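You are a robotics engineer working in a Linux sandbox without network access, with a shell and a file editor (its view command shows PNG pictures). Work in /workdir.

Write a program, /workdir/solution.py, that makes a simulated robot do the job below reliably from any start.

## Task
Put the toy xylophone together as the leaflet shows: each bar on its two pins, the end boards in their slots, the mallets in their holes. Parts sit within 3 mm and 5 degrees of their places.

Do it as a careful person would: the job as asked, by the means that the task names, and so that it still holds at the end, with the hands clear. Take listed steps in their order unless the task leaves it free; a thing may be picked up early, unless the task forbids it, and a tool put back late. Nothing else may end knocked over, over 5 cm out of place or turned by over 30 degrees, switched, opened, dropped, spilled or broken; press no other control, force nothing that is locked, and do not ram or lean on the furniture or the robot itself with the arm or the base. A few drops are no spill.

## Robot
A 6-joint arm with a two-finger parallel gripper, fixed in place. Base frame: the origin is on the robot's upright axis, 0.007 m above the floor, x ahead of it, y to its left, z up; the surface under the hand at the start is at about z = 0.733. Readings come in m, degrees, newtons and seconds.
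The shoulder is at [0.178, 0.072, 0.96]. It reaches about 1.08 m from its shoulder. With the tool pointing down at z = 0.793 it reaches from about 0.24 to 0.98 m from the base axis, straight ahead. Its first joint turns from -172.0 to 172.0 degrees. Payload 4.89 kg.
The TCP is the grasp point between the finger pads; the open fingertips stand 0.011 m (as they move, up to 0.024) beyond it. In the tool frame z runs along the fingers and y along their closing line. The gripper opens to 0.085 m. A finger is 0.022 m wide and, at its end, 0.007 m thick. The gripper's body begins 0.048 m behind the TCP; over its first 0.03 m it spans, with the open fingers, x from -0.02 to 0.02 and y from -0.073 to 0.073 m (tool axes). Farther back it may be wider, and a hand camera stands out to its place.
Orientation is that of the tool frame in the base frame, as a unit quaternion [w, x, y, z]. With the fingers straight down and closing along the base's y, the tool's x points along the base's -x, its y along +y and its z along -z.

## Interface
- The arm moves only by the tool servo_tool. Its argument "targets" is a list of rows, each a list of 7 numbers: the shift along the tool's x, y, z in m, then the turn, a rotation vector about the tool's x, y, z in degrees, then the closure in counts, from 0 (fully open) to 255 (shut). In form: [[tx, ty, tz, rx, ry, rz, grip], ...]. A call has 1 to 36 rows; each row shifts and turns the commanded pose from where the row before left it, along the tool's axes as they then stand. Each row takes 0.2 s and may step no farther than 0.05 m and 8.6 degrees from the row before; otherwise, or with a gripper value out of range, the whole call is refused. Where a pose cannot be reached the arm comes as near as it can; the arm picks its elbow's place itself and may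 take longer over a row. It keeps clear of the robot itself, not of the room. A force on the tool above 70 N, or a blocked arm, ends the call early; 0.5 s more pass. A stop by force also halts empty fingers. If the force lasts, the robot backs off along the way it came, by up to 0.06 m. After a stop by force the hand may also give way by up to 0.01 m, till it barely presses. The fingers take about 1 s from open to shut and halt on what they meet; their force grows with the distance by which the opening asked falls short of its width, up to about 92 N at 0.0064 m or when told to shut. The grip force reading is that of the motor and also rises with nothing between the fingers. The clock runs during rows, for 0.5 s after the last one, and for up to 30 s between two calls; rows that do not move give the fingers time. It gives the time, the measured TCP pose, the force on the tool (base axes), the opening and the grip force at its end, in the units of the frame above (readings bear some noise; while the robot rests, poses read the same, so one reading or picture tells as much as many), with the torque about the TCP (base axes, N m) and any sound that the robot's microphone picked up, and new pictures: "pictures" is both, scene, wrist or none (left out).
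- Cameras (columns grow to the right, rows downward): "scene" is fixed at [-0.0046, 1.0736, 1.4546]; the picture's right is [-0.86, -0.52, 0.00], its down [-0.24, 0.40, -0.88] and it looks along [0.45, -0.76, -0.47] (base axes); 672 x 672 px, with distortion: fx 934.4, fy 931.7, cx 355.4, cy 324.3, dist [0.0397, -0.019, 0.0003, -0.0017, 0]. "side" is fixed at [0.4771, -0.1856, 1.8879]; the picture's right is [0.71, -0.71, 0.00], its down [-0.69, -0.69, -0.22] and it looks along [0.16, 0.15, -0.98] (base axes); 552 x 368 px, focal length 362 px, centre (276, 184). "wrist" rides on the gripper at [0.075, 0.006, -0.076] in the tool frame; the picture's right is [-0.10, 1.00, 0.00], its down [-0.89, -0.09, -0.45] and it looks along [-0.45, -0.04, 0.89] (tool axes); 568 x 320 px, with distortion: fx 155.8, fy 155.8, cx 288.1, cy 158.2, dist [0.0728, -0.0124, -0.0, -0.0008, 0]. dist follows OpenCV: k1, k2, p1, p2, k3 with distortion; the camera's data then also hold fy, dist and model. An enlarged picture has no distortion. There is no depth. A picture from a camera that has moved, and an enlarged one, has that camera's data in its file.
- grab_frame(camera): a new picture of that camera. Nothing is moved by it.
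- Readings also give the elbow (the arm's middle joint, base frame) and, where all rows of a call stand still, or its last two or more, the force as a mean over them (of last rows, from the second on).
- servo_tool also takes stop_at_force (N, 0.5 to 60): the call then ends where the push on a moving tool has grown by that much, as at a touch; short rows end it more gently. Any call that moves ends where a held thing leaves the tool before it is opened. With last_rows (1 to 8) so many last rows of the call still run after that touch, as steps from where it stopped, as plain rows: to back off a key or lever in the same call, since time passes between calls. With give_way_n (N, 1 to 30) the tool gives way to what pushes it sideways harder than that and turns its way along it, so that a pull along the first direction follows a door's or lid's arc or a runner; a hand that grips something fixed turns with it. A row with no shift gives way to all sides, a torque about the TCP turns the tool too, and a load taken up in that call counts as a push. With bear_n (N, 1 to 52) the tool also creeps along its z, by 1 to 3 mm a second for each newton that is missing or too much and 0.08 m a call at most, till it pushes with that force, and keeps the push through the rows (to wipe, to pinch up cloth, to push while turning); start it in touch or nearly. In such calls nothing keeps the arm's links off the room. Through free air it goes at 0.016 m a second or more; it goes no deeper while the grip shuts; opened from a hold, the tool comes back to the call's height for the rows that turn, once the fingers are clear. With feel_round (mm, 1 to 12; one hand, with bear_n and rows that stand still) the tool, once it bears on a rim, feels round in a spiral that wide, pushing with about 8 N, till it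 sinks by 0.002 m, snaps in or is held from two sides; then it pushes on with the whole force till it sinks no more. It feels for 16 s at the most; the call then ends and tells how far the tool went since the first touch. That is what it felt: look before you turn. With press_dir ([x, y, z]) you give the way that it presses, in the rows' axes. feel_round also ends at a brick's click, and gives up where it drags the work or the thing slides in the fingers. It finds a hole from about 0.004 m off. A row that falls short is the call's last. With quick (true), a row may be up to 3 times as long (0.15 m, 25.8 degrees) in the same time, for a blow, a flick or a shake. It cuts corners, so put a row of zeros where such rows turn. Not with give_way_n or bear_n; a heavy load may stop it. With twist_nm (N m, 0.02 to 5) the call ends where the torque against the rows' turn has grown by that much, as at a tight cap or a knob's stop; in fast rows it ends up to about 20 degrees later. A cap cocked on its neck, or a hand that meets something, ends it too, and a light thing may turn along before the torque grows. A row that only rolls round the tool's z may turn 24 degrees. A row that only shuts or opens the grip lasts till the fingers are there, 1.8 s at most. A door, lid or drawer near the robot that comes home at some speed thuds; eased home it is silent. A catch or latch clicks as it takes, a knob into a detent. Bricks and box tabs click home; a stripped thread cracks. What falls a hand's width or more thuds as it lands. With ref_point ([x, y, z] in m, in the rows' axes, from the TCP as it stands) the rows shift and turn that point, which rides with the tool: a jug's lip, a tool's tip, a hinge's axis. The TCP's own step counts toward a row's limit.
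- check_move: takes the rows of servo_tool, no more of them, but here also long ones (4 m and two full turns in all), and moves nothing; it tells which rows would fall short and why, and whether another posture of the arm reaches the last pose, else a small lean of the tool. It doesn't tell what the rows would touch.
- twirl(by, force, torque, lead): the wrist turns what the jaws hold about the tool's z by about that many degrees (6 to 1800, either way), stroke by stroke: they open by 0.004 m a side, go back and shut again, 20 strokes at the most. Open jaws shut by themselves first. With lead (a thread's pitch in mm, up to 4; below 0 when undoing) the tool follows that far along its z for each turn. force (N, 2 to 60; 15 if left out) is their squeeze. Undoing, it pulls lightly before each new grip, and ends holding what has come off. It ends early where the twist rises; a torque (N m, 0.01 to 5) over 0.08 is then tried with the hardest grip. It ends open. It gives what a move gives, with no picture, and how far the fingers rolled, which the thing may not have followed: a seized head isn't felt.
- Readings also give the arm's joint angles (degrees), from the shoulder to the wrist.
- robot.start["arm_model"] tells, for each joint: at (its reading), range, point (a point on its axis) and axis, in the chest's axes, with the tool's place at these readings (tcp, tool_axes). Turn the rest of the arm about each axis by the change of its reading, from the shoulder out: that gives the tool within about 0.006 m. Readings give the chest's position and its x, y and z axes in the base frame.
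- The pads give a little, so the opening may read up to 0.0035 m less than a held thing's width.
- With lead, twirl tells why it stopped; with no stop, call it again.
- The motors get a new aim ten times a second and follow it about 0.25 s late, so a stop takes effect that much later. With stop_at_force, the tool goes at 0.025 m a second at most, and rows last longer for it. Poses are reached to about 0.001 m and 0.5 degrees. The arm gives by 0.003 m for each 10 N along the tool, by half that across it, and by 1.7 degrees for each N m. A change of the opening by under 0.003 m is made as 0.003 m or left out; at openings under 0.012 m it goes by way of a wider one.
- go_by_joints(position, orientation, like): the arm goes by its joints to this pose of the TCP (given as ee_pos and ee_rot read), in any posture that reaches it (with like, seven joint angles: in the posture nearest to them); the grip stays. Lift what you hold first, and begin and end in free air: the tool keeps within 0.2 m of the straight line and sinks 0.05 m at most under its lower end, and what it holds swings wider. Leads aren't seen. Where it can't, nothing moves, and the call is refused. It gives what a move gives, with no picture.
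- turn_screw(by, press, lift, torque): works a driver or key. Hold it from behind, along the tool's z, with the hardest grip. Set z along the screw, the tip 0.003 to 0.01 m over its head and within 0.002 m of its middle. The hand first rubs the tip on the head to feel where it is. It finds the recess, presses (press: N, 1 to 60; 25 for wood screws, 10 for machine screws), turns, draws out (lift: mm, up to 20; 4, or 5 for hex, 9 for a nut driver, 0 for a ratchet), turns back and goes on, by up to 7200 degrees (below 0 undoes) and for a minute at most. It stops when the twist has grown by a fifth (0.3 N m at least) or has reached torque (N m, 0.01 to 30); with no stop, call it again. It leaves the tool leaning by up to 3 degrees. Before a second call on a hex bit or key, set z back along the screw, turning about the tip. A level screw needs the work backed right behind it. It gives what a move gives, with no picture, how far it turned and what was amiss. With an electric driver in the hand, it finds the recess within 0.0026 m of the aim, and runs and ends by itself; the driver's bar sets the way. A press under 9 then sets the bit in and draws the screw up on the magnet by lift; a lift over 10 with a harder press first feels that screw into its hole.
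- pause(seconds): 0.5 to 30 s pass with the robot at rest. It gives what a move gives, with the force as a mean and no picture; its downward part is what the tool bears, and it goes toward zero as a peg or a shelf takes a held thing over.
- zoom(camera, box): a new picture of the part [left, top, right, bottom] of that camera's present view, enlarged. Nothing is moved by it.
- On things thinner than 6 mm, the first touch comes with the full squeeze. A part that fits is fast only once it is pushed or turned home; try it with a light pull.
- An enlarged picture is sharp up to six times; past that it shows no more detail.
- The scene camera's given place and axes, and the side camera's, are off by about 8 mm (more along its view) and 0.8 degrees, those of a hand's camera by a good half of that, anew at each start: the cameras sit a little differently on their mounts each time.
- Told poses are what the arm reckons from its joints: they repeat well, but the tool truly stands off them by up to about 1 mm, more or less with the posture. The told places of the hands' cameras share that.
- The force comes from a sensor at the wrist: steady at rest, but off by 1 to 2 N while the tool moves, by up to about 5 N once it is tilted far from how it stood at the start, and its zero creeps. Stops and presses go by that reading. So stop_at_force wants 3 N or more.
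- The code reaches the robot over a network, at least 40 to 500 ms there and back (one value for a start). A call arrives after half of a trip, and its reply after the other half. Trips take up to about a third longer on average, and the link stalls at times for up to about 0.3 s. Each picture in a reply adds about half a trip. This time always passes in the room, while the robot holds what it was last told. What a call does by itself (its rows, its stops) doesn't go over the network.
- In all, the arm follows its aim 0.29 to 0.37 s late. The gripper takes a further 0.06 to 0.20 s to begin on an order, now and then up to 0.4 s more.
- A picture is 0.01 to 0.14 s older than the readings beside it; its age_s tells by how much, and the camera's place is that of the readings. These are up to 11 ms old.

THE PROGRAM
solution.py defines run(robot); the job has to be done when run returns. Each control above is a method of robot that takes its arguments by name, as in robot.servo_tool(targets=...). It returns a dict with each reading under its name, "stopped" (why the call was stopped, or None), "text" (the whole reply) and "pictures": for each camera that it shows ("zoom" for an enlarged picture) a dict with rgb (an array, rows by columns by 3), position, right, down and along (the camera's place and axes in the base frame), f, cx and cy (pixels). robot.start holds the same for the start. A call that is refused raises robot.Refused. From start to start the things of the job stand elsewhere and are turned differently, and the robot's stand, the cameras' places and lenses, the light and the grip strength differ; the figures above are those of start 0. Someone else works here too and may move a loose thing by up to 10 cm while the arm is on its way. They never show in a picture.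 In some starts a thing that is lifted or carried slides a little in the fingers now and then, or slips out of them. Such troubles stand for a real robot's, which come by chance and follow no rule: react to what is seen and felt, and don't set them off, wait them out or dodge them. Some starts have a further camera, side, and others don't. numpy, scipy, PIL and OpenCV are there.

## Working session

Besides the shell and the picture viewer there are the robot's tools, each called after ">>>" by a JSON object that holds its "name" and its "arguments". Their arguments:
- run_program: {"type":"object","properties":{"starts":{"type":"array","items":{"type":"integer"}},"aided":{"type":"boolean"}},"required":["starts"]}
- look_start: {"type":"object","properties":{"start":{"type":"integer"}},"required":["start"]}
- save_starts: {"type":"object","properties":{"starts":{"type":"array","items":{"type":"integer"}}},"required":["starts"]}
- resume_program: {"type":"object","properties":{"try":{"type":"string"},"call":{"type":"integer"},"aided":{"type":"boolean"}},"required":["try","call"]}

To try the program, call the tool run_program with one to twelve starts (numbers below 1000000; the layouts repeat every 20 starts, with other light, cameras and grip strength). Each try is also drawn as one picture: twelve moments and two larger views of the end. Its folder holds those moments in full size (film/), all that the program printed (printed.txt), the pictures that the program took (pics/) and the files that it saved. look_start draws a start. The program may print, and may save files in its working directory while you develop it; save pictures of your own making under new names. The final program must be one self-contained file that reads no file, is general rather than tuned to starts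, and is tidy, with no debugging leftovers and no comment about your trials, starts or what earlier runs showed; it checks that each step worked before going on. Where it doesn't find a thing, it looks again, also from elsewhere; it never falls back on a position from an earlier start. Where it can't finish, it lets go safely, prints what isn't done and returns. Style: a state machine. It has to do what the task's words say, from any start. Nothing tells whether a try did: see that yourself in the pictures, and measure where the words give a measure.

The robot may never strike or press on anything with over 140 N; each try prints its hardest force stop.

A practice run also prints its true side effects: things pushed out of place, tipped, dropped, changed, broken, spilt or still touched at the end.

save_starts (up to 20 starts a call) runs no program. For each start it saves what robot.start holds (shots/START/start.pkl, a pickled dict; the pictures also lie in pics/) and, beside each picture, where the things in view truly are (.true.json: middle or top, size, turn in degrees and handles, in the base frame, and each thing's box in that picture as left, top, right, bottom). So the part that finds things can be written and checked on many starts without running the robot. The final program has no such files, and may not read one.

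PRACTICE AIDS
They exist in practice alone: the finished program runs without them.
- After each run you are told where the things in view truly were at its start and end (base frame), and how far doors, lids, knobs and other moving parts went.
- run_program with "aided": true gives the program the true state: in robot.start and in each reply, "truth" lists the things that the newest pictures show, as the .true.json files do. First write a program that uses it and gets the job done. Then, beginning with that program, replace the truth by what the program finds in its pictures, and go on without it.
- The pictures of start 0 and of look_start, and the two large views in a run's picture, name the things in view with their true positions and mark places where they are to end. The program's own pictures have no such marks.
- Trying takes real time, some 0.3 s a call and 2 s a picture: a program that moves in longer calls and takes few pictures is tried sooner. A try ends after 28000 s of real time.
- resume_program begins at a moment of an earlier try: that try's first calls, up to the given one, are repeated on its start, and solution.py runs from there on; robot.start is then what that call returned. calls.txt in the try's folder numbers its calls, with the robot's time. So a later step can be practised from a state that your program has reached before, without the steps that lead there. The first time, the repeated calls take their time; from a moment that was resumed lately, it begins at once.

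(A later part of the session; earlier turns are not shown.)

```bash
cd /workdir && cat src/i_job.py src/recorder.py src/dev.py; cat an.py ed.py
```

```text
# ------------------------------------------------------------------ the job

SURVEY_HEIGHT = 1.12
CRUISE = 0.175                   # above the mat, and so above everything of the kit
HOVER = 0.03
SEATED = (2.5 * MM, 4.0)
NUDGES = np.array([(0, 0), (0, 0), (1, 0), (-1, 0), (0, 1), (0, -1), (1, 1), (-1, -1), (1, -1), (-1, 1)]) * MM
SLIDES = sorted(itertools.product(range(-4, 5), (-2, -1, 0, 1, 2), (0, 1)), key=np.linalg.norm)
MAX_STEPS_PER_PART = 60

State = enum.Enum("State", "SURVEY CHOOSE INSPECT SEARCH GRASP DRAG CARRY PARK INSERT STRAIGHTEN PRESS REVIEW FINISH END")


def survey_poses(yaw=0.0):
    """Hand poses high over the table, in rows; the last row looks at what stands at the back."""
    columns = (-0.42, -0.14, 0.14, 0.42)
    rows = [(0.42, 0, columns), (0.55, 0, columns), (0.68, 0, columns), (0.78, 8, columns),
            (0.66, 42, (-0.55, -0.4, -0.25, -0.05, 0.15, 0.35))]
    return [pose((x, y, SURVEY_HEIGHT), hand_rotation(yaw, (lean, 0)))
            for number, (x, lean, ys) in enumerate(rows) for y in ys[::(-1) ** number]]


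class Assembly:
    """The state machine. Each state is a method that returns the next state."""

    def __init__(self, robot):
        self.robot = robot
        self.arm = Arm(robot)
        self.eye = Eye(self.arm, "wrist")
        self.eyes = [self.eye]
        self.scene = None
        self.part = None             # the part whose turn it is
        self.views = []              # the latest close views of it
        self.hold = None             # its pose in the tool frame, while it is held
        self.width = None
        self.tries = collections.Counter()
        self.reviews = 0
        self.reviewed = False        # whether nothing has been handled since the last review

    def run(self):
        state = State.SURVEY
        while state is not State.END:
            state = self.step(state)

    def step(self, state):
        self.tries[state] += 1
        try:
            if sum(self.tries.values()) > MAX_STEPS_PER_PART and state is not State.FINISH:
                raise Trouble(f"too many tries with the {self.part.name}")
            return getattr(self, state.name.lower())()
        except (Trouble, self.robot.Refused) as trouble:
            print(f"Trouble: {trouble}.")
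            return State.END if state is State.FINISH else State.FINISH

    # -------------------------------------------------------------- moving and looking

    def outline(self):
        """Points of the hand and of what it holds, in the tool frame."""
        opening = round(max(self.arm.opening, 0), 3)
        points = hand_points(opening, opening)
        return points if self.hold is None else np.vstack([points, self.part.at(self.hold).surface()])

    def travel(self, goal):
        """Goes up and across, clear of all that is known, and down to the goal by feel."""
        relief, points = self.scene.relief(without=None if self.hold is None else self.part), self.outline()
        relief = relief.widened(8)
        for height in self.scene.level + CRUISE + 0.02 * np.arange(9):
            ends = [within_reach(shifted(end, max(height - carry(end, points)[:, 2].min(), 0) * UP))
                    for end in (self.arm.aim, goal)]
            if all(relief.gap(carry(hand, points)) > 0.01 for hand in between(*ends, 0.015)):
                break
        return self.arm.move(*ends) and (np.allclose(ends[1], goal) or self.arm.feel(goal, force=8, step=5 * MM))

    def viewpoint(self, target, span, yaw=0.0, lean=(0.0, 0.0)):
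        """A hand pose that has the target this far from the camera, in front of the fingers."""
        relief = self.scene.relief().widened(8) if self.scene else Relief(0, [])
        sight = self.eye.mount[:3, 3] + span * unit(np.array([-0.25, 0.0, 1.0]))
        for extra in range(0, 45, 3):
            rotation = hand_rotation(yaw, lean + extra * unit(target[:2]))
            hand = pose(target - rotation @ sight, rotation)
            if reachable(hand) and relief.gap(carry(hand, self.outline())) > 0.02:
                return hand
        return within_reach(pose((*target[:2], SURVEY_HEIGHT), hand_rotation(yaw)))

    def look_at(self, thing, span, margin):
        """Close views of a thing from two sides, and on the body also from the fixed camera."""
        yaw = heading(thing.middle)
        hands = [self.viewpoint(thing.middle, span, yaw, side * 18 * turn(z=yaw)[:2, 1]) for side in (-1, 1)]
        views = []
        for hand in sorted(hands, key=lambda hand: np.linalg.norm(hand[:3, 3] - self.arm.aim[:3, 3])):
            self.travel(hand)
            views.append(self.eye.look(thing.corners(margin)))
        if np.all(np.abs(self.scene.body.local(thing.middle)[:2]) < (160, 80)):
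            views += [eye.look(thing.corners(margin)) for eye in self.eyes[1:]]
        return views

    def tour(self, hands):
        """Wide views from hand poses at the survey's height."""
        self.arm.rise(SURVEY_HEIGHT - self.arm.aim[2, 3], step=0.035)
        if self.hold is None:
            self.arm.set_opening(FULL_OPENING)
        views = []
        for hand in hands:
            self.arm.move(within_reach(hand))
            views.append(self.eye.look_ahead())
        return views

    def calibrate(self, body, views):
        """Looks at the body from ever more different sides, to fix its pose and the camera's mount."""
        views = showing(views, body)
        for yaw, lean, span in ((0, (0, 0), 0.26), (0, (0, 28), 0.3), (35, (22, 0), 0.3), (80, (0, 0), 0.33),
                                (0, (0, -28), 0.3), (-80, (0, 0), 0.33)):
            self.arm.move(self.viewpoint(body.middle, span, yaw, lean))
            views.append(self.eye.look(body.corners()))
            body = fit(body, views, (6, 4, 2, 1), scale=0.1, mount=1)
        return fit(body, views, (1, 0.6, 0.6), scale=0.1, mount=1)

    def measure_hold(self, views):
        """Fits the held part, which may have slid and swung in the plane of the pads."""
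        part, hand, others = self.part, self.arm.hand, self.scene.others(self.part)
        pivot, pinched = pose((0, 0, finger_reach(self.width) - 8 * MM)), np.abs(self.hold[1, :3])
        swing, hold, least = 0.3 + 10 * pinched, self.hold, 0.45
        for pitch, x, z in SLIDES:
            slid = hand @ pivot @ pose((8 * x * MM, 0, 7 * z * MM), turn(y=6 * pitch)) @ inverse(pivot) @ hold
            found = fit(part.at(slid), views, (5, 3, 2, 1.5, 1.2), others,
                        shift=10.2 - 10 * pinched, tilt=swing[:2], yaw=swing[2])
            agreed = min(support(found, [view], others) for view in views)
            if agreed > least:
                self.hold, least = inverse(hand) @ found.frame, agreed + 0.03
            if least > 0.88:
                break
        part.frame = hand @ self.hold

    def release(self):
        """How the held part goes into its place, and the hand pose that has it high over that."""
        part, body = self.part, self.scene.body
        release = self.scene.planner(part).release(self.hold, self.width, part.homes(body), (part.drop + 2) * part.size[0])
        if release is None:
            return None, None
        lowest = part.at(release.hand @ self.hold).corners()[:, 2].min()
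        return release, shifted(release.hand, (body.place(PIN_TOP * UP)[2] + 0.02 - lowest) * UP)

    def lower(self, release):
        """Lowers the part by feel; tells whether it went in as deep as it should."""
        part, arm = self.part, self.arm
        depth = arm.hand[2, 3] - release.hand[2, 3] - (release.short if part.drop else -5 * MM)
        touched = not arm.feel(shifted(arm.aim, -depth * UP), force=5)
        part.frame = release.hand @ self.hold
        return (touched or part.drop) and abs(arm.hand[2, 3] - release.hand[2, 3] - release.short) < 3 * MM

    def let_go(self):
        """Opens a little and draws the hand away; the part is expected where it was set down."""
        self.hold, self.reviewed = None, False
        self.arm.set_opening(min(self.width + LET_GO, FULL_OPENING))
        self.arm.rise(0.045)
        return State.INSPECT

    def lose(self):
        print(f"The {self.part.name} is not in the fingers.")
        self.part.frame, self.part.known, self.hold = self.arm.hand @ self.hold, False, None
        return State.SEARCH

    # -------------------------------------------------------------- states

    def survey(self):
        """Looks over the whole table and finds everything on it."""
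        if self.tries[State.SURVEY] > 3:
            raise Trouble("the xylophone's body is not to be seen")
        views = self.tour(survey_poses(yaw=(0, 30, -30)[self.tries[State.SURVEY] - 1]))
        body = find_body(views)
        if body.support > 0.4:
            body = self.calibrate(body, views)
        if body.support < SURE:
            return State.SURVEY
        self.scene = Scene(body, views)
        self.scene.update(views)
        self.scene.pair_up()
        self.scene.clutter = find_clutter(views, self.scene.relief())
        side_eye = Eye(self.arm, "scene")
        if find_camera(side_eye.look(body.corners(30)), self.scene.body, self.scene.known + self.scene.holders):
            self.eyes.append(side_eye)
        return State.CHOOSE

    def choose(self):
        """Takes the next part in the leaflet's order."""
        self.tries.clear()
        waiting = [part for part in self.scene.parts if not part.seated]
        if not waiting:
            return State.FINISH if self.reviewed or self.reviews >= 3 else State.REVIEW
        self.part = waiting[0]
        return State.INSPECT if all(part.known for part in waiting) else State.SEARCH

    def inspect(self):
        """Looks closely at the part: is it where it was, and is that its place?"""
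        part, scene = self.part, self.scene
        self.views = self.look_at(part, 0.3, 10)
        if part.misfit(scene.body)[0] < 0.04:
            scene.track_body(self.views)
        if not scene.track(part, self.views):
            return State.SEARCH
        if np.less(part.misfit(scene.body), SEATED).all():
            part.seated = True
            return State.CHOOSE
        sticks = isinstance(part, Bar) and part.guided(scene.body)
        return State.PRESS if sticks and self.tries[State.PRESS] < 2 else State.GRASP

    def search(self):
        """Looks for what has moved: around the hand, then over the whole table."""
        scene, held, views = self.scene, None if self.hold is None else self.part, []
        spot = self.part.middle[:2] if self.part.frame[2, 3] else self.arm.aim[:2, 3]
        x, y = unit(spot) * np.clip(np.hypot(*spot), 0.47, 0.8)
        nearby = [pose((x + dx, y + dy, SURVEY_HEIGHT), hand_rotation(0))
                  for dx, dy in ((-0.1, 0), (-0.03, -0.1), (0.05, 0), (-0.03, 0.1))]
        for hands in (nearby, survey_poses(), survey_poses(yaw=40)):
            views += self.tour(hands)
            scene.update(views, held)
            if len(scene.known) == len(scene.parts):
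                break
        if not self.part.known:
            raise Trouble(f"the {self.part.name} is not to be seen")
        return State.CARRY if held else State.INSPECT

    def grasp(self):
        """Takes the part, after a last look from just above it, and lifts it."""
        part, arm, body = self.part, self.arm, self.scene.body
        grasp, others = self.scene.planner(part).grasp(part), self.scene.others(part)
        if grasp is None:
            return State.DRAG
        arm.set_opening(grasp.opening)
        if not self.travel(shifted(grasp.hand, -HOVER * grasp.way)):
            return State.SEARCH
        view = self.eye.look(part.corners(5))
        seen = fit(part, self.views + [view], (2, 1.5, 1.2), others, tilt=5)
        if fit(seen, [view], (1.5, 1), others, shift=0.5, yaw=0).support < 0.65 and self.tries[State.GRASP] % 3:
            return State.INSPECT
        goal = shifted(grasp.hand, (seen.place(grasp.grip.point) - part.place(grasp.grip.point)) * (1, 1, 0))
        if arm.feel(goal, force=6, step=4 * MM):
            arm.settle(goal, (0, 0, finger_reach(grasp.width)))
        elif arm.hand[2, 3] - goal[2, 3] > 3 * MM:
            return State.SEARCH
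        arm.set_opening(grasp.width - 5.5 * MM)
        self.hold, self.width = held_pose(seen, arm.hand, grasp.grip), grasp.width
        if not arm.gripping or arm.opening > grasp.width + 4 * MM:
            return self.let_go()
        if not part.drop and np.linalg.norm(body.local(seen.frame[:3, 3]) - part.home) < 3:
            return State.STRAIGHTEN
        arm.rise(HOVER, step=6 * MM)
        return State.CARRY

    def drag(self):
        """Slides a part that cannot be grasped to a freer place, with the fingertips on top of it."""
        part, arm, planner = self.part, self.arm, self.scene.planner(self.part)
        hand, shift = planner.touch(part), planner.slide(part)
        if hand is None or shift is None:
            raise Trouble(f"there is no room for the fingers at the {part.name}")
        arm.set_opening(0)
        if self.travel(shifted(hand, 0.015 * UP)) and not arm.feel(shifted(hand, -4 * MM * UP), force=4):
            arm.move(shifted(arm.aim, shift), step=5 * MM, bear_n=5)
            part.frame = shifted(part.frame, shift)
        return State.SEARCH

    def carry(self):
        """Brings the part over its place."""
        if not self.arm.gripping:
            return self.lose()
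        release, hover = self.release()
        if release is None:
            return State.PARK
        self.tries[State.INSERT] = 0
        return State.INSERT if self.travel(hover) or not self.arm.gripping else State.SEARCH

    def insert(self):
        """Measures the part against the body, lines it up, and lowers it by feel."""
        part, scene, arm = self.part, self.scene, self.arm
        if not arm.gripping:
            return self.lose()
        points = np.vstack([part.at(arm.hand @ self.hold).corners(8), part.at(part.homes(scene.body)[0]).corners(8)])
        views = [eye.look(points) for eye in self.eyes]
        self.measure_hold(views)
        if not scene.track_body(views) and not self.tries[State.SEARCH] % 2:
            return State.SEARCH
        release, _ = self.release()
        if release is None or self.tries[State.INSERT] > len(NUDGES):
            return State.PARK
        above = shifted(release.hand, [*NUDGES[self.tries[State.INSERT] - 1], part.entry * part.size[0] + 4 * MM])
        if arm.feel(above, force=6, step=5 * MM, via=[shifted(above, max(arm.aim[2, 3] - above[2, 3], 0) * UP)]):
            arm.settle(above, self.hold[:3, 3])
            if self.lower(release):
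                return self.let_go()
        arm.rise(max(above[2, 3] - arm.aim[2, 3], 0) + 0.012)
        return State.INSERT

    def straighten(self):
        """Sets upright a part that leans in its place, without taking it out."""
        arm = self.arm
        hands = [home @ inverse(self.hold) for home in self.part.homes(self.scene.body)]
        hand = min(hands, key=lambda hand: np.linalg.norm(turn_of(inverse(hand) @ arm.hand)))
        arm.feel(shifted(hand, 5 * MM * UP), force=8, step=2 * MM)
        arm.settle(hand, self.hold[:3, 3])
        if self.lower(Release(0, hand, 0)):
            return self.let_go()
        arm.rise(HOVER, step=6 * MM)
        return State.CARRY

    def press(self):
        """Pushes down a bar that sticks on its pins."""
        part, arm = self.part, self.arm
        hand = self.scene.planner(part).touch(part)
        arm.set_opening(0)
        if hand is not None and self.travel(shifted(hand, 0.01 * UP)):
            arm.feel(shifted(hand, -part.entry * MM * UP), force=8)
            arm.rise(HOVER)
        return State.INSPECT

    def park(self):
        """Lays the part down on the bare table, to take it again in a better way."""
        part, arm, planner = self.part, self.arm, self.scene.planner(self.part)
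        for spot, rest in itertools.product(self.scene.free_spots(), part.parked):
            places = [part.resting(rest, spot, yaw).frame for yaw in range(0, 360, 30)]
            release = planner.release(self.hold, self.width, places, 6 * MM)
            if release:
                if not self.travel(shifted(release.hand, HOVER * UP)):
                    return State.CARRY
                arm.feel(shifted(release.hand, -2 * MM * UP), force=4, step=3 * MM)
                part.frame = release.hand @ self.hold
                return self.let_go()
        raise Trouble(f"there is no way to lay the {part.name} down")

    def review(self):
        """Looks at the finished xylophone; a part that is not as it was left gets another turn."""
        scene = self.scene
        self.reviews, self.reviewed = self.reviews + 1, True
        views = self.look_at(scene.body, 0.38, 45)
        scene.track_body(views)
        for part in scene.parts:
            part.seated = fit(part, views, [0.6], scene.others(part), shift=1, yaw=0).support > LIKELY
        return State.CHOOSE

    def finish(self):
        """Says what is left to do, sets down what is still held and clears the hand."""
        left = [part.name for part in self.scene.parts if not part.seated] if self.scene else ["all parts"]
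        print("Not in place: " + ", ".join(left) if left else "The xylophone is complete.")
        if self.hold is not None:
            self.park()
        self.arm.rise(SURVEY_HEIGHT - self.arm.aim[2, 3], step=0.035)
        return State.END


def run(robot):
    Assembly(robot).run()

import pickle as _pickle
class _Recorder:
    def __init__(s, robot):
        s._r = robot; s.start = robot.start; s.Refused = robot.Refused
        s._f = open('log.pkl', 'wb'); s._n = 0
        s._put('start', {}, robot.start)
    def _put(s, name, args, reply):
        r = dict(reply)
        r['pictures'] = {c: {**p, 'rgb': cv2.imencode('.png', np.asarray(p['rgb']))[1] if name == 'start' else None} for c, p in (reply.get('pictures') or {}).items()}
        _pickle.dump((name, args, r), s._f); s._f.flush()
    def __getattr__(s, name):
        def call(**k):
            r = getattr(s._r, name)(**k); s._n += 1; s._put(name, k, r)
            if r.get('truth'): s.truth = r['truth']
            return r
        return call

import time as _time, sys as _sys
_LOG=open('dev.txt','w'); _SNAP=open('snap.pkl','wb')
_T0=_time.time()
def note(*a): print(*a,file=_LOG,flush=True)
np.set_printoptions(suppress=True,precision=1,linewidth=200)
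def _wrap(cls,name,after):
    f=getattr(cls,name)
    def g(s,*a,**k):
        before=dict(vars(s)); r=f(s,*a,**k); after(s,before,r,*a,**k); return r
    setattr(cls,name,g)
_fit=fit; _last=[]
def fit(*a,**k):
    r=_fit(*a,**k); _last.append(r.support); del _last[:-12]; return r
_step=Assembly.step
def _step2(s,state):
    globals()['JOB']=s; c=s.scene
    if c: _pickle.dump(dict(call=s.robot._n,state=state.name,eyes={e.name:e.correction for e in s.eyes},mat=(c.mat.frame,c.mat.size),body=(c.body.frame,c.body.size),holders=[h.frame for h in c.holders],clutter=(c.clutter.frame,c.clutter.boxes),parts=[(p.frame,p.known,p.seated) for p in c.parts],hold=s.hold,part=s.part and c.parts.index(s.part)),_SNAP); _SNAP.flush()
    note('== %s %s call %d t=%.0f real=%.0f'%(state.name,s.part.name if s.part else '',s.robot._n,s.arm.reading['time_s'],_time.time()-_T0)); return _step(s,state)
Assembly.step=_step2
def _d(a,b): 
    d=inverse(a)@b; return '%s %s'%(d[:3,3]*1e3,turn_of(d))
_wrap(Assembly,'measure_hold',lambda s,b,r,v: note('  hold',_d(b['hold'],s.hold),['%.2f'%support(s.part,[x],s.scene.others(s.part)) for x in v],'open %.1f/%.1f'%(s.arm.opening*1e3,s.width*1e3)))
_wrap(Scene,'track_body',lambda s,b,r,v,g=None: note('  body',r,_d(b['body'].frame,s.body.frame),'sup %.2f'%_last[-1]))
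_wrap(Arm,'feel',lambda s,b,r,g,**k: r or note('  TOUCH',k['force'],(s.hand[:3,3]-g[:3,3])*1e3,s.reading['force'],str(s.reading['stopped'])[:60]))
_wrap(Assembly,'release',lambda s,b,r: note('  release',r[0] and 'short %.1f ang %s'%(r[0].short*1e3,hand_angles(r[0].hand))))
_wrap(Arm,'settle',lambda s,b,r,g,p: note('  settle',(carry(g,p)-carry(s.hand,p))*1e3))
_wrap(Arm,'send',lambda s,b,r,*a,**k: (not r and 'stop_at_force' not in k or 'sound' in s.reading['text']) and note('  SEND',r,s.reading['stopped'],[l for l in s.reading['text'].split('\n') if 'sound' in l or 'short' in l or 'row' in l]))
_wrap(Planner,'grasp',lambda s,b,r,p: note('  grasp',r and 'c%.1f %s ang%s op%.0f'%(r.cost,r.grip.point,hand_angles(r.hand),(r.opening-r.width)*1e3)))
_track=Scene.track
def _track2(s,p,v):
    f=p.frame; r=_track(s,p,v); m=p.misfit(s.body)
    note('  track',p.name,r,_d(f,p.frame),'sup %.2f'%_last[-1],'misfit %.1f %.1f'%(m[0]*1e3,m[1]),'tilt %.1f'%angle_between(p.frame[:3,2],UP)); return r
Scene.track=_track2
_sup=support
def support(*a,**k):
    r=_sup(*a,**k)
    if _sys._getframe(1).f_code.co_name=='grasp': note('  hover sup %.2f'%r,_d(JOB.part.frame,a[0].frame))
    return r
_wrap(Assembly,'review',lambda s,b,r: note('  review',['%.2f'%x for x in _last]))
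_fc=find_camera
def find_camera(v,*a):
    r=_fc(v,*a); note('  camera',r,'%.2f'%_last[-1],_d(np.eye(4),v.eye.correction)); return r
_fp=find_part
def find_part(p,*a):
    r=_fp(p,*a); note('  find',p.name,r[0] and '%.2f %s tilt %.0f'%(r[0].support,r[0].middle*1e3,angle_between(r[0].frame[:3,2],UP))); return r
def run(robot):
    Assembly(robot if 'Replay' in type(robot).__name__ else _Recorder(robot)).run()
# an.py GLOB : compact anomaly summary of dev.txt
import sys,glob,re,numpy as np
NORMAL='CHOOSE INSPECT GRASP CARRY INSERT INSPECT'.split()
num=lambda s:[float(x) for x in re.findall(r'-?\d+\.?\d*',s)]
for d in sorted(glob.glob('/workdir/runs/'+sys.argv[1]),key=lambda d:(d.split('_')[0],int(d.split('start')[1]))):
    groups=[[]]
    for l in open(d+'/dev.txt'):
        if l.startswith('== CHOOSE'): groups.append([])
        groups[-1].append(l.rstrip())
    print(d.split('/')[-1],[l for g in groups for l in g if l.startswith('==')][-1].split('call')[1])
    for g in groups:
        st=[l.split()[1] for l in g if l.startswith('==')]; hd=[l for l in g if l.startswith('==')]; notes=[]
        for l in g:
            w=l.split(); v=num(l)
            if w[0]=='hold' and (np.linalg.norm(v[:3])>2.5 or np.linalg.norm(v[3:6])>2.5 or min(v[6:-2])<.75): notes.append('hold %s %.0fdeg %s'%(np.round(v[:3]),np.linalg.norm(v[3:6]),v[6:-2]))
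            if w[0]=='hover' and v[0]<.75: notes.append('hover%.2f'%v[0])
            if w[0]=='TOUCH' and (v[0]!=5 or v[3]>5): notes.append('touch%d@%.0f'%(v[0],v[3]))
            if w[0]=='SEND': notes.append(l[2:90])
            if w[0]=='body' and (w[1]=='False' or np.linalg.norm(v[:3])>1): notes.append('body%s %.1f s%.2f'%(w[1][0],np.linalg.norm(v[:3]),v[6]))
            if w[0]=='track' and ('False' in w or v[6]<.75 or 1.8<v[7]<20 or (v[7]<20 and v[8]>2.5)): notes.append('track %s %s s%.2f m%.1f/%.1f'%(w[1],'F' if 'False' in w else '',*v[6:9]))
            if w[0]=='find' and ('None' in w or v[0]<.75 or 'SURVEY' not in st): notes.append(l[2:])
            if w[0]=='review' and min(v)<.7: notes.append(l)
            if w[0]=='camera' and v[0]<.75: notes.append(l)
        if (st!=NORMAL and st not in (['SURVEY'],['CHOOSE','REVIEW'],['CHOOSE','FINISH'])) or notes:
            print('  ',' '.join(hd[min(1,len(hd)-1)].split()[2:-2]),'' if st==NORMAL else ','.join(s[:3] if s[:3]!='INS' else s[:4] for s in st[1:])[:110],'|','; '.join(notes)[:int(sys.argv[2]) if len(sys.argv)>2 else 260])
def sub(path,a,b):
    path='/workdir/src/'+path; s=open(path).read(); assert s.count(a)==1,(path,a,s.count(a)); open(path,'w').write(s.replace(a,b))
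def method(path,name,new,indent='    '):
    path='/workdir/src/'+path; s=open(path).read(); key='\n%sdef %s('%(indent,name); assert s.count(key)==1,(name,s.count(key))
    import re
    i=s.index(key)+1; m=re.compile(r'\n\n(?!%s    )'%indent).search(s,i); j=m.start() if m else len(s.rstrip('\n'))
    open(path,'w').write(s[:i]+new.strip('\n')+s[j:])
```

>>> {"name": "run_program", "arguments": {"starts": [12,13,14,15,16,17,18,19], "aided": true}}

```text
start 12: the program ran to its end; ended at 939 s after 415 calls; force stops 0; side effects: none; picture: runs/012_start12/film.png
truly, at the start (base frame, m): xylophone body middle [0.601, 0.039, 0.785], turned -86.0 degrees; red xylophone bar middle [0.469, -0.277, 0.75], turned 108.0 degrees; orange xylophone bar middle [0.586, 0.344, 0.75], turned -112.0 degrees; yellow xylophone bar middle [0.576, 0.22, 0.75], turned 87.0 degrees; green xylophone bar middle [0.576, -0.417, 0.739], turned -104.0 degrees; teal xylophone bar middle [0.642, 0.396, 0.75], turned -99.0 degrees; blue xylophone bar middle [0.582, -0.31, 0.75], turned 170.0 degrees; purple xylophone bar middle [0.55, -0.192, 0.75], turned -42.0 degrees; pink xylophone bar middle [0.61, 0.282, 0.75], turned 80.0 degrees; gold end board middle [0.705, 0.321, 0.795], turned 121.0 degrees; toy mallet middle [0.74, 0.264, 0.811], turned 90.0 degrees; gold end board middle [0.699, -0.224, 0.795], turned 38.0 degrees; toy mallet middle [0.646, -0.265, 0.811], turned -178.0 degrees; holding block middle [0.676, -0.242, 0.756], turned -142.0 degrees; xylophone leaflet middle [0.869, -0.444, 0.866], turned -94.0 degrees
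truly, at the end (base frame, m): xylophone body middle [0.601, 0.039, 0.785], turned -86.0 degrees; red xylophone bar middle [0.594, 0.139, 0.81], turned 93.0 degrees; orange xylophone bar middle [0.596, 0.11, 0.81], turned -86.0 degrees; yellow xylophone bar middle [0.597, 0.082, 0.81], turned 94.0 degrees; green xylophone bar middle [0.599, 0.054, 0.81], turned -87.0 degrees; teal xylophone bar middle [0.602, 0.025, 0.81], turned -86.0 degrees; blue xylophone bar middle [0.604, -0.003, 0.81], turned -87.0 degrees; purple xylophone bar middle [0.606, -0.032, 0.81], turned -86.0 degrees; pink xylophone bar middle [0.608, -0.06, 0.81], turned 93.0 degrees; gold end board middle [0.591, 0.175, 0.838], turned 94.0 degrees; toy mallet middle [0.67, -0.056, 0.812], turned 63.0 degrees; gold end board middle [0.611, -0.096, 0.838], turned 94.0 degrees; toy mallet middle [0.545, -0.065, 0.812], turned 172.0 degrees; grey felt board middle [0.628, 0.024, 0.739], turned -94.0 degrees; holding block middle [0.72, 0.296, 0.756], turned -59.0 degrees
The xylophone is complete.

start 13: the program ran to its end; ended at 912 s after 469 calls; force stops 0; side effects: none; picture: runs/012_start13/film.png
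truly, at the start (base frame, m): xylophone body middle [0.721, -0.047, 0.797], turned -89.0 degrees; red xylophone bar middle [0.7, 0.163, 0.758], turned 84.0 degrees; orange xylophone bar middle [0.67, 0.38, 0.754], turned 74.0 degrees; yellow xylophone bar middle [0.858, -0.19, 0.758], turned -45.0 degrees; green xylophone bar middle [0.684, -0.495, 0.747], turned 97.0 degrees; teal xylophone bar middle [0.673, 0.273, 0.758], turned 106.0 degrees; blue xylophone bar middle [0.59, -0.277, 0.758], turned 108.0 degrees; purple xylophone bar middle [0.693, 0.215, 0.758], turned 80.0 degrees; pink xylophone bar middle [0.656, -0.385, 0.758], turned -125.0 degrees; gold end board middle [0.847, 0.179, 0.809], turned -95.0 degrees; toy mallet middle [0.854, 0.253, 0.827], turned -129.0 degrees; gold end board middle [0.798, -0.381, 0.809], turned -95.0 degrees; toy mallet middle [0.805, -0.307, 0.827], turned -146.0 degrees
truly, at the end (base frame, m): xylophone body middle [0.721, -0.047, 0.797], turned -89.0 degrees; red xylophone bar middle [0.719, 0.064, 0.826], turned 91.0 degrees; orange xylophone bar middle [0.72, 0.033, 0.826], turned 90.0 degrees; yellow xylophone bar middle [0.72, 0.001, 0.826], turned -88.0 degrees; green xylophone bar middle [0.72, -0.031, 0.826], turned 91.0 degrees; teal xylophone bar middle [0.721, -0.062, 0.826], turned 91.0 degrees; blue xylophone bar middle [0.721, -0.094, 0.826], turned 92.0 degrees; purple xylophone bar middle [0.722, -0.127, 0.826], turned 91.0 degrees; pink xylophone bar middle [0.723, -0.158, 0.826], turned -89.0 degrees; gold end board middle [0.718, 0.106, 0.857], turned -89.0 degrees; toy mallet middle [0.794, -0.156, 0.828], turned 178.0 degrees; gold end board middle [0.724, -0.199, 0.857], turned -89.0 degrees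; toy mallet middle [0.653, -0.159, 0.828], turned -141.0 degrees; grey felt board middle [0.744, -0.05, 0.746], turned -95.0 degrees; holding block middle [0.85, 0.211, 0.765], turned 85.0 degrees
The yellow bar is not in the fingers.
The xylophone is complete.

start 14: the program ran to its end; ended at 850 s after 397 calls; force stops 0; side effects: none; picture: runs/012_start14/film.png
truly, at the start (base frame, m): xylophone body middle [0.664, -0.159, 0.783], turned -93.0 degrees; red xylophone bar middle [0.562, -0.607, 0.737], turned 87.0 degrees; orange xylophone bar middle [0.543, 0.273, 0.737], turned -65.0 degrees; yellow xylophone bar middle [0.629, 0.059, 0.748], turned -141.0 degrees; green xylophone bar middle [0.549, -0.491, 0.748], turned 133.0 degrees; teal xylophone bar middle [0.808, 0.187, 0.748], turned -85.0 degrees; blue xylophone bar middle [0.591, -0.342, 0.748], turned -96.0 degrees; purple xylophone bar middle [0.805, -0.072, 0.748], turned -4.0 degrees; pink xylophone bar middle [0.758, -0.52, 0.748], turned 76.0 degrees; gold end board middle [0.779, 0.05, 0.794], turned -79.0 degrees; toy mallet middle [0.766, 0.116, 0.81], turned -177.0 degrees; gold end board middle [0.743, -0.441, 0.794], turned -121.0 degrees; toy mallet middle [0.778, -0.383, 0.81], turned 55.0 degrees
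truly, at the end (base frame, m): xylophone body middle [0.664, -0.159, 0.783], turned -93.0 degrees; red xylophone bar middle [0.671, -0.059, 0.809], turned 87.0 degrees; orange xylophone bar middle [0.668, -0.088, 0.809], turned -92.0 degrees; yellow xylophone bar middle [0.666, -0.116, 0.809], turned -94.0 degrees; green xylophone bar middle [0.666, -0.145, 0.809], turned 87.0 degrees; teal xylophone bar middle [0.664, -0.174, 0.809], turned -93.0 degrees; blue xylophone bar middle [0.662, -0.202, 0.809], turned -94.0 degrees; purple xylophone bar middle [0.66, -0.232, 0.809], turned -93.0 degrees; pink xylophone bar middle [0.658, -0.26, 0.809], turned 88.0 degrees; gold end board middle [0.671, -0.022, 0.837], turned -93.0 degrees; toy mallet middle [0.595, -0.255, 0.811], turned 146.0 degrees; gold end board middle [0.656, -0.296, 0.837], turned -93.0 degrees; toy mallet middle [0.721, -0.263, 0.811], turned 53.0 degrees; grey felt board middle [0.697, -0.161, 0.737], turned -93.0 degrees; holding block middle [0.773, 0.078, 0.754], turned 101.0 degrees
The xylophone is complete.

start 15: the program ran to its end; ended at 815 s after 388 calls; force stops 0; side effects: none; picture: runs/012_start15/film.png
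truly, at the start (base frame, m): xylophone body middle [0.69, -0.002, 0.794], turned -108.0 degrees; red xylophone bar middle [0.642, -0.274, 0.759], turned 100.0 degrees; orange xylophone bar middle [0.8, 0.373, 0.759], turned 81.0 degrees; yellow xylophone bar middle [0.674, 0.199, 0.759], turned -95.0 degrees; green xylophone bar middle [0.616, -0.406, 0.759], turned 171.0 degrees; teal xylophone bar middle [0.657, -0.199, 0.759], turned 109.0 degrees; blue xylophone bar middle [0.604, 0.355, 0.759], turned -65.0 degrees; purple xylophone bar middle [0.641, 0.271, 0.759], turned -78.0 degrees; pink xylophone bar middle [0.696, -0.334, 0.759], turned -170.0 degrees; gold end board middle [0.791, 0.228, 0.804], turned -91.0 degrees; toy mallet middle [0.792, 0.293, 0.82], turned 101.0 degrees; gold end board middle [0.789, -0.278, 0.804], turned 82.0 degrees; toy mallet middle [0.78, -0.343, 0.82], turned -45.0 degrees
truly, at the end (base frame, m): xylophone body middle [0.69, -0.002, 0.794], turned -108.0 degrees; red xylophone bar middle [0.721, 0.091, 0.819], turned 73.0 degrees; orange xylophone bar middle [0.712, 0.064, 0.819], turned 71.0 degrees; yellow xylophone bar middle [0.702, 0.038, 0.819], turned -108.0 degrees; green xylophone bar middle [0.694, 0.01, 0.819], turned -108.0 degrees; teal xylophone bar middle [0.686, -0.015, 0.819], turned 73.0 degrees; blue xylophone bar middle [0.677, -0.042, 0.819], turned -108.0 degrees; purple xylophone bar middle [0.668, -0.069, 0.819], turned -109.0 degrees; pink xylophone bar middle [0.659, -0.095, 0.819], turned -108.0 degrees; gold end board middle [0.731, 0.125, 0.846], turned -108.0 degrees; toy mallet middle [0.601, -0.076, 0.821], turned 64.0 degrees; gold end board middle [0.649, -0.129, 0.846], turned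 72.0 degrees; toy mallet middle [0.718, -0.114, 0.821], turned -36.0 degrees; grey felt board middle [0.712, -0.01, 0.748], turned -92.0 degrees; holding block middle [0.791, 0.256, 0.765], turned 89.0 degrees
The xylophone is complete.

start 16: the program ran to its end; ended at 807 s after 411 calls; force stops 0; side effects: none; picture: runs/012_start16/film.png
truly, at the start (base frame, m): xylophone body middle [0.759, -0.091, 0.798], turned -98.0 degrees; red xylophone bar middle [0.661, 0.093, 0.763], turned 100.0 degrees; orange xylophone bar middle [0.725, 0.251, 0.763], turned 71.0 degrees; yellow xylophone bar middle [0.71, -0.364, 0.763], turned 77.0 degrees; green xylophone bar middle [0.74, -0.307, 0.763], turned -78.0 degrees; teal xylophone bar middle [0.754, 0.32, 0.762], turned -51.0 degrees; blue xylophone bar middle [0.822, -0.494, 0.763], turned -117.0 degrees; purple xylophone bar middle [0.725, 0.18, 0.763], turned 105.0 degrees; pink xylophone bar middle [0.899, -0.223, 0.763], turned -99.0 degrees; gold end board middle [0.858, 0.151, 0.809], turned -84.0 degrees; toy mallet middle [0.85, 0.217, 0.825], turned 145.0 degrees; gold end board middle [0.849, -0.422, 0.809], turned -95.0 degrees; toy mallet middle [0.855, -0.355, 0.825], turned -18.0 degrees
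truly, at the end (base frame, m): xylophone body middle [0.759, -0.091, 0.798], turned -98.0 degrees; red xylophone bar middle [0.773, 0.009, 0.824], turned 81.0 degrees; orange xylophone bar middle [0.768, -0.02, 0.824], turned 82.0 degrees; yellow xylophone bar middle [0.765, -0.048, 0.824], turned 83.0 degrees; green xylophone bar middle [0.76, -0.077, 0.824], turned -98.0 degrees; teal xylophone bar middle [0.757, -0.105, 0.824], turned -98.0 degrees; blue xylophone bar middle [0.753, -0.132, 0.824], turned -98.0 degrees; purple xylophone bar middle [0.748, -0.162, 0.824], turned 81.0 degrees; pink xylophone bar middle [0.745, -0.191, 0.824], turned -99.0 degrees; gold end board middle [0.777, 0.045, 0.852], turned -98.0 degrees; toy mallet middle [0.683, -0.181, 0.826], turned 112.0 degrees; gold end board middle [0.74, -0.226, 0.852], turned -98.0 degrees; toy mallet middle [0.807, -0.199, 0.826], turned -19.0 degrees; grey felt board middle [0.781, -0.095, 0.752], turned -91.0 degrees; holding block middle [0.854, 0.179, 0.769], turned 96.0 degrees
The xylophone is complete.

start 17: the program ran to its end; ended at 881 s after 400 calls; force stops 0; side effects: none; picture: runs/012_start17/film.png
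truly, at the start (base frame, m): xylophone body middle [0.594, 0.006, 0.785], turned -95.0 degrees; red xylophone bar middle [0.748, -0.151, 0.749], turned -123.0 degrees; orange xylophone bar middle [0.605, 0.221, 0.75], turned 69.0 degrees; yellow xylophone bar middle [0.735, 0.139, 0.75], turned -35.0 degrees; green xylophone bar middle [0.665, -0.433, 0.745], turned -75.0 degrees; teal xylophone bar middle [0.586, 0.296, 0.75], turned -92.0 degrees; blue xylophone bar middle [0.489, -0.201, 0.75], turned 14.0 degrees; purple xylophone bar middle [0.662, 0.4, 0.75], turned -71.0 degrees; pink xylophone bar middle [0.478, -0.339, 0.75], turned 172.0 degrees; gold end board middle [0.734, 0.248, 0.796], turned -104.0 degrees; toy mallet middle [0.75, 0.313, 0.812], turned -119.0 degrees; gold end board middle [0.692, -0.306, 0.796], turned -93.0 degrees; toy mallet middle [0.695, -0.239, 0.812], turned 125.0 degrees
truly, at the end (base frame, m): xylophone body middle [0.594, 0.006, 0.785], turned -95.0 degrees; red xylophone bar middle [0.604, 0.106, 0.811], turned -95.0 degrees; orange xylophone bar middle [0.601, 0.078, 0.811], turned 86.0 degrees; yellow xylophone bar middle [0.598, 0.05, 0.811], turned -95.0 degrees; green xylophone bar middle [0.596, 0.021, 0.811], turned -95.0 degrees; teal xylophone bar middle [0.593, -0.008, 0.811], turned -96.0 degrees; blue xylophone bar middle [0.59, -0.037, 0.811], turned 84.0 degrees; purple xylophone bar middle [0.587, -0.065, 0.811], turned -95.0 degrees; pink xylophone bar middle [0.585, -0.093, 0.811], turned -95.0 degrees; gold end board middle [0.607, 0.142, 0.839], turned -95.0 degrees; toy mallet middle [0.647, -0.099, 0.813], turned -167.0 degrees; gold end board middle [0.581, -0.129, 0.839], turned -95.0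 degrees; toy mallet middle [0.522, -0.087, 0.813], turned 117.0 degrees; grey felt board middle [0.627, 0.003, 0.739], turned -95.0 degrees; holding block middle [0.741, 0.276, 0.756], turned 76.0 degrees
The xylophone is complete.

start 18: the program ran to its end; ended at 4054 s after 1982 calls; force stops 0; side effects: none; picture: runs/012_start18/film.png
truly, at the start (base frame, m): xylophone body middle [0.656, 0.11, 0.796], turned -85.0 degrees; red xylophone bar middle [0.654, -0.148, 0.756], turned -82.0 degrees; orange xylophone bar middle [0.601, 0.448, 0.756], turned 113.0 degrees; yellow xylophone bar middle [0.652, 0.322, 0.756], turned -102.0 degrees; green xylophone bar middle [0.606, -0.297, 0.756], turned -128.0 degrees; teal xylophone bar middle [0.641, 0.551, 0.746], turned 90.0 degrees; blue xylophone bar middle [0.544, -0.048, 0.746], turned -169.0 degrees; purple xylophone bar middle [0.573, 0.375, 0.756], turned 111.0 degrees; pink xylophone bar middle [0.732, -0.289, 0.755], turned -150.0 degrees; gold end board middle [0.723, 0.42, 0.808], turned 116.0 degrees; toy mallet middle [0.756, 0.352, 0.827], turned -120.0 degrees; gold end board middle [0.811, -0.161, 0.808], turned -76.0 degrees; toy mallet middle [0.793, -0.087, 0.827], turned 76.0 degrees
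truly, at the end (base frame, m): xylophone body middle [0.66, 0.106, 0.796], turned -85.0 degrees; red xylophone bar middle [0.65, 0.219, 0.825], turned -85.0 degrees; orange xylophone bar middle [0.652, 0.186, 0.825], turned 95.0 degrees; yellow xylophone bar middle [0.657, 0.155, 0.825], turned -86.0 degrees; green xylophone bar middle [0.659, 0.123, 0.825], turned -85.0 degrees; teal xylophone bar middle [0.662, 0.09, 0.825], turned 95.0 degrees; blue xylophone bar middle [0.665, 0.058, 0.825], turned -84.0 degrees; purple xylophone bar middle [0.668, 0.026, 0.825], turned 95.0 degrees; pink xylophone bar middle [0.669, -0.007, 0.825], turned -85.0 degrees; gold end board middle [0.646, 0.26, 0.857], turned 95.0 degrees; toy mallet middle [0.756, 0.352, 0.827], turned -120.0 degrees; gold end board middle [0.478, 0.094, 0.792], turned -90.0 degrees; toy mallet middle [0.794, -0.087, 0.827], turned 76.0 degrees; grey felt board middle [0.69, 0.113, 0.745], turned -85.0 degrees
Trouble: too many tries with the end board.
Not in place: end board, mallet, mallet

start 19: the program ran to its end; ended at 906 s after 427 calls; force stops 0; side effects: none; picture: runs/012_start19/film.png
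truly, at the start (base frame, m): xylophone body middle [0.656, 0.008, 0.795], turned -94.0 degrees; red xylophone bar middle [0.866, -0.089, 0.751], turned -69.0 degrees; orange xylophone bar middle [0.662, 0.225, 0.756], turned 71.0 degrees; yellow xylophone bar middle [0.606, 0.288, 0.756], turned 71.0 degrees; green xylophone bar middle [0.396, -0.321, 0.745], turned 10.0 degrees; teal xylophone bar middle [0.631, 0.391, 0.756], turned 171.0 degrees; blue xylophone bar middle [0.611, -0.196, 0.756], turned 97.0 degrees; purple xylophone bar middle [0.843, 0.125, 0.753], turned -144.0 degrees; pink xylophone bar middle [0.625, -0.282, 0.756], turned -18.0 degrees; gold end board middle [0.791, 0.211, 0.807], turned -92.0 degrees; toy mallet middle [0.794, 0.285, 0.825], turned 32.0 degrees; gold end board middle [0.734, -0.278, 0.807], turned -87.0 degrees; toy mallet middle [0.729, -0.204, 0.825], turned 2.0 degrees; holding block middle [0.792, 0.243, 0.763], turned 88.0 degrees; grey felt board middle [0.689, 0.006, 0.744], turned -94.0 degrees
truly, at the end (base frame, m): xylophone body middle [0.656, 0.011, 0.795], turned -94.0 degrees; red xylophone bar middle [0.663, 0.121, 0.824], turned -94.0 degrees; orange xylophone bar middle [0.661, 0.089, 0.824], turned 86.0 degrees; yellow xylophone bar middle [0.66, 0.059, 0.824], turned 86.0 degrees; green xylophone bar middle [0.658, 0.027, 0.824], turned 86.0 degrees; teal xylophone bar middle [0.655, -0.004, 0.824], turned 86.0 degrees; blue xylophone bar middle [0.654, -0.036, 0.824], turned 86.0 degrees; purple xylophone bar middle [0.651, -0.068, 0.824], turned 84.0 degrees; pink xylophone bar middle [0.649, -0.099, 0.824], turned 86.0 degrees; gold end board middle [0.666, 0.162, 0.855], turned -94.0 degrees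; toy mallet middle [0.718, -0.104, 0.826], turned -5.0 degrees; gold end board middle [0.646, -0.14, 0.855], turned -94.0 degrees; toy mallet middle [0.579, -0.096, 0.826], turned -4.0 degrees; grey felt board middle [0.689, 0.007, 0.744], turned -94.0 degrees; holding block middle [0.792, 0.243, 0.763], turned 88.0 degrees
The xylophone is complete.
```

```bash
cd /workdir && python3 an.py '012_*' 400
```

```text
012_start12  414 t=936 real=1008
   end board call 307  | hold [ 3. -0.  1.] 1deg [0.99, 1.0]; bodyT 1.1 s0.76; touch5@6
   mallet call 332  | touch5@5
   mallet call 361 INSP,GRA,CAR,INSE,INSE,INSE,INSE,INSP | touch5@22; touch5@24; touch5@23; touch5@6
012_start13  468 t=910 real=1013
   yellow bar call 115 INSP,GRA,CAR,SEA,INSP,GRA,CAR,INSE,INSP | SEND False stopped in row 6: the held thing left the tool; the commanded pose is now the; find yellow bar 0.93 [ 856.1 -191.1  758.5] tilt 6
   green bar call 167  | hold [ 1.  0. -2.] 2deg [0.97, 0.97]
   end board call 334  | bodyT 2.1 s0.82; bodyT 1.5 s0.74
   mallet call 359  | hold [ 3. -4. -1.] 3deg [0.88, 0.77]; touch5@5
   mallet call 387 INSP,GRA,CAR,INSE,INSP,GRA,STR,INSP,GRA,STR,INSP,GRA,STR,INSP | track mallet  s0.93 m3.7/1.3; track mallet  s0.95 m14.1/6.4; track mallet  s0.95 m4.5/2.2
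012_start14  396 t=847 real=896
   end board call 282  | touch5@6
012_start15  387 t=814 real=914
   end board call 275 INSP,GRA,CAR,INSE,INSE,INSP | touch5@21
   end board call 308  | touch5@5
   mallet call 332  | touch5@6
   mallet call 357  | touch5@5
012_start16  410 t=805 real=878
   pink bar call 267  | hold [-0.  0. -3.] 0deg [0.93, 1.0]
   end board call 326  | touch5@6
   mallet call 354  | touch5@5
012_start17  399 t=878 real=947
   end board call 309  | touch5@5
012_start18  1981 t=4051 real=4702
   yellow bar call 115 INSP,GRA,INSP,SEA,INSP,GRA,CAR,INSE,PAR,INSP,GRA,CAR,INSE,INSP | track yellow F s0.22 m177.8/17.8; find yellow bar 0.96 [604.  292.6 756.9] tilt 1; hold [  3.  -0. -11.] 15deg [0.9, 1.0]; bodyT 4.3 s0.91; touch4@6
   green bar call 187  | hold [ 1. -0.  2.] 1deg [0.87, 1.0]
   teal bar call 216  | hold [-2.  0.  3.] 1deg [0.69, 1.0]
   blue bar call 244 INSP,GRA,CAR,INSE,INSE,INSE,INSE,INSP | touch6@1; hold [ 2. -0.  1.] 3deg [0.88, 1.0]; touch5@11; touch5@12
   purple bar call 287  | hold [-2.  0.  4.] 1deg [0.81, 1.0]
   pink bar call 313 INSP,GRA,CAR,INSE,INSE,INSE,INSE,INSE,INSE,INSE,INSE,INSE,INSE,INSE,PAR,INSP,GRA,CAR,INSE,INSE,INSE,INSE,INSE, | hold [ 2. -0.  4.] 1deg [0.79, 0.99]; touch5@14; hold [ 1. -0.  0.] 0deg [0.72, 1.0]; touch5@13; hold [-1.  0. -1.] 0deg [0.74, 0.96]; touch5@13; hold [1. 0. 1.] 0deg [0.65, 0.99]; touch6@1; touch5@13; touch5@13; touch5@14; touch6@1; hold [1. 0. 0.] 0deg [0.73, 0.75]; touch5@13; hold [-2.  0. -0.] 0deg [0.72, 1.0]; touch6@1; touch4@8; hold [ 3. -0.  4.] 1deg [0.81, 1.0]; touch5@12; touch5@12; touc
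   end board call 932  | hold [ 0.  0. -3.] 1deg [0.91, 1.0]; touch5@6
   end board call 959 INSP,GRA,CAR,INSE,INSE,INSE,INSE,INSE,INSE,INSE,INSE,INSE,INSE,INSE,PAR,INSP,GRA,CAR,INSE,INSE,INSE,INSE,INSE, | hold [-4.  0.  4.] 2deg [0.92, 0.98]; bodyT 1.7 s0.64; touch5@32; touch5@32; touch5@32; touch5@31; touch5@32; touch5@32; touch5@32; touch5@32; touch5@32; touch5@32; touch4@15; hold [-3.  0.  5.] 1deg [0.94, 0.99]; touch5@32; touch5@32; touch5@32; touch5@32; touch5@32; touch5@32; touch5@32; touch5@32; touch5@32; touch5@31; touch4@8; hold [-3.  0.  4.] 1deg [0.93, 0.99]; touch5@32; touch5@32; touch5
012_start19  426 t=904 real=996
   red bar call 61  | hold [ 0.  0. -4.] 0deg [0.98, 0.99]
   teal bar call 179  | hold [-0.  0. -3.] 0deg [0.98, 1.0]
   blue bar call 207 INSP,GRA,INSP,SEA,INSP,GRA,CAR,INSE,INSP | track blue F s0.26 m176.5/10.7; find blue bar 0.91 [ 609.4 -166.3  756.6] tilt 2; hold [ -2.   0. -10.] 20deg [0.96, 1.0]; bodyT 2.5 s0.95
   end board call 311  | touch5@5
   end board call 341  | touch5@6
```

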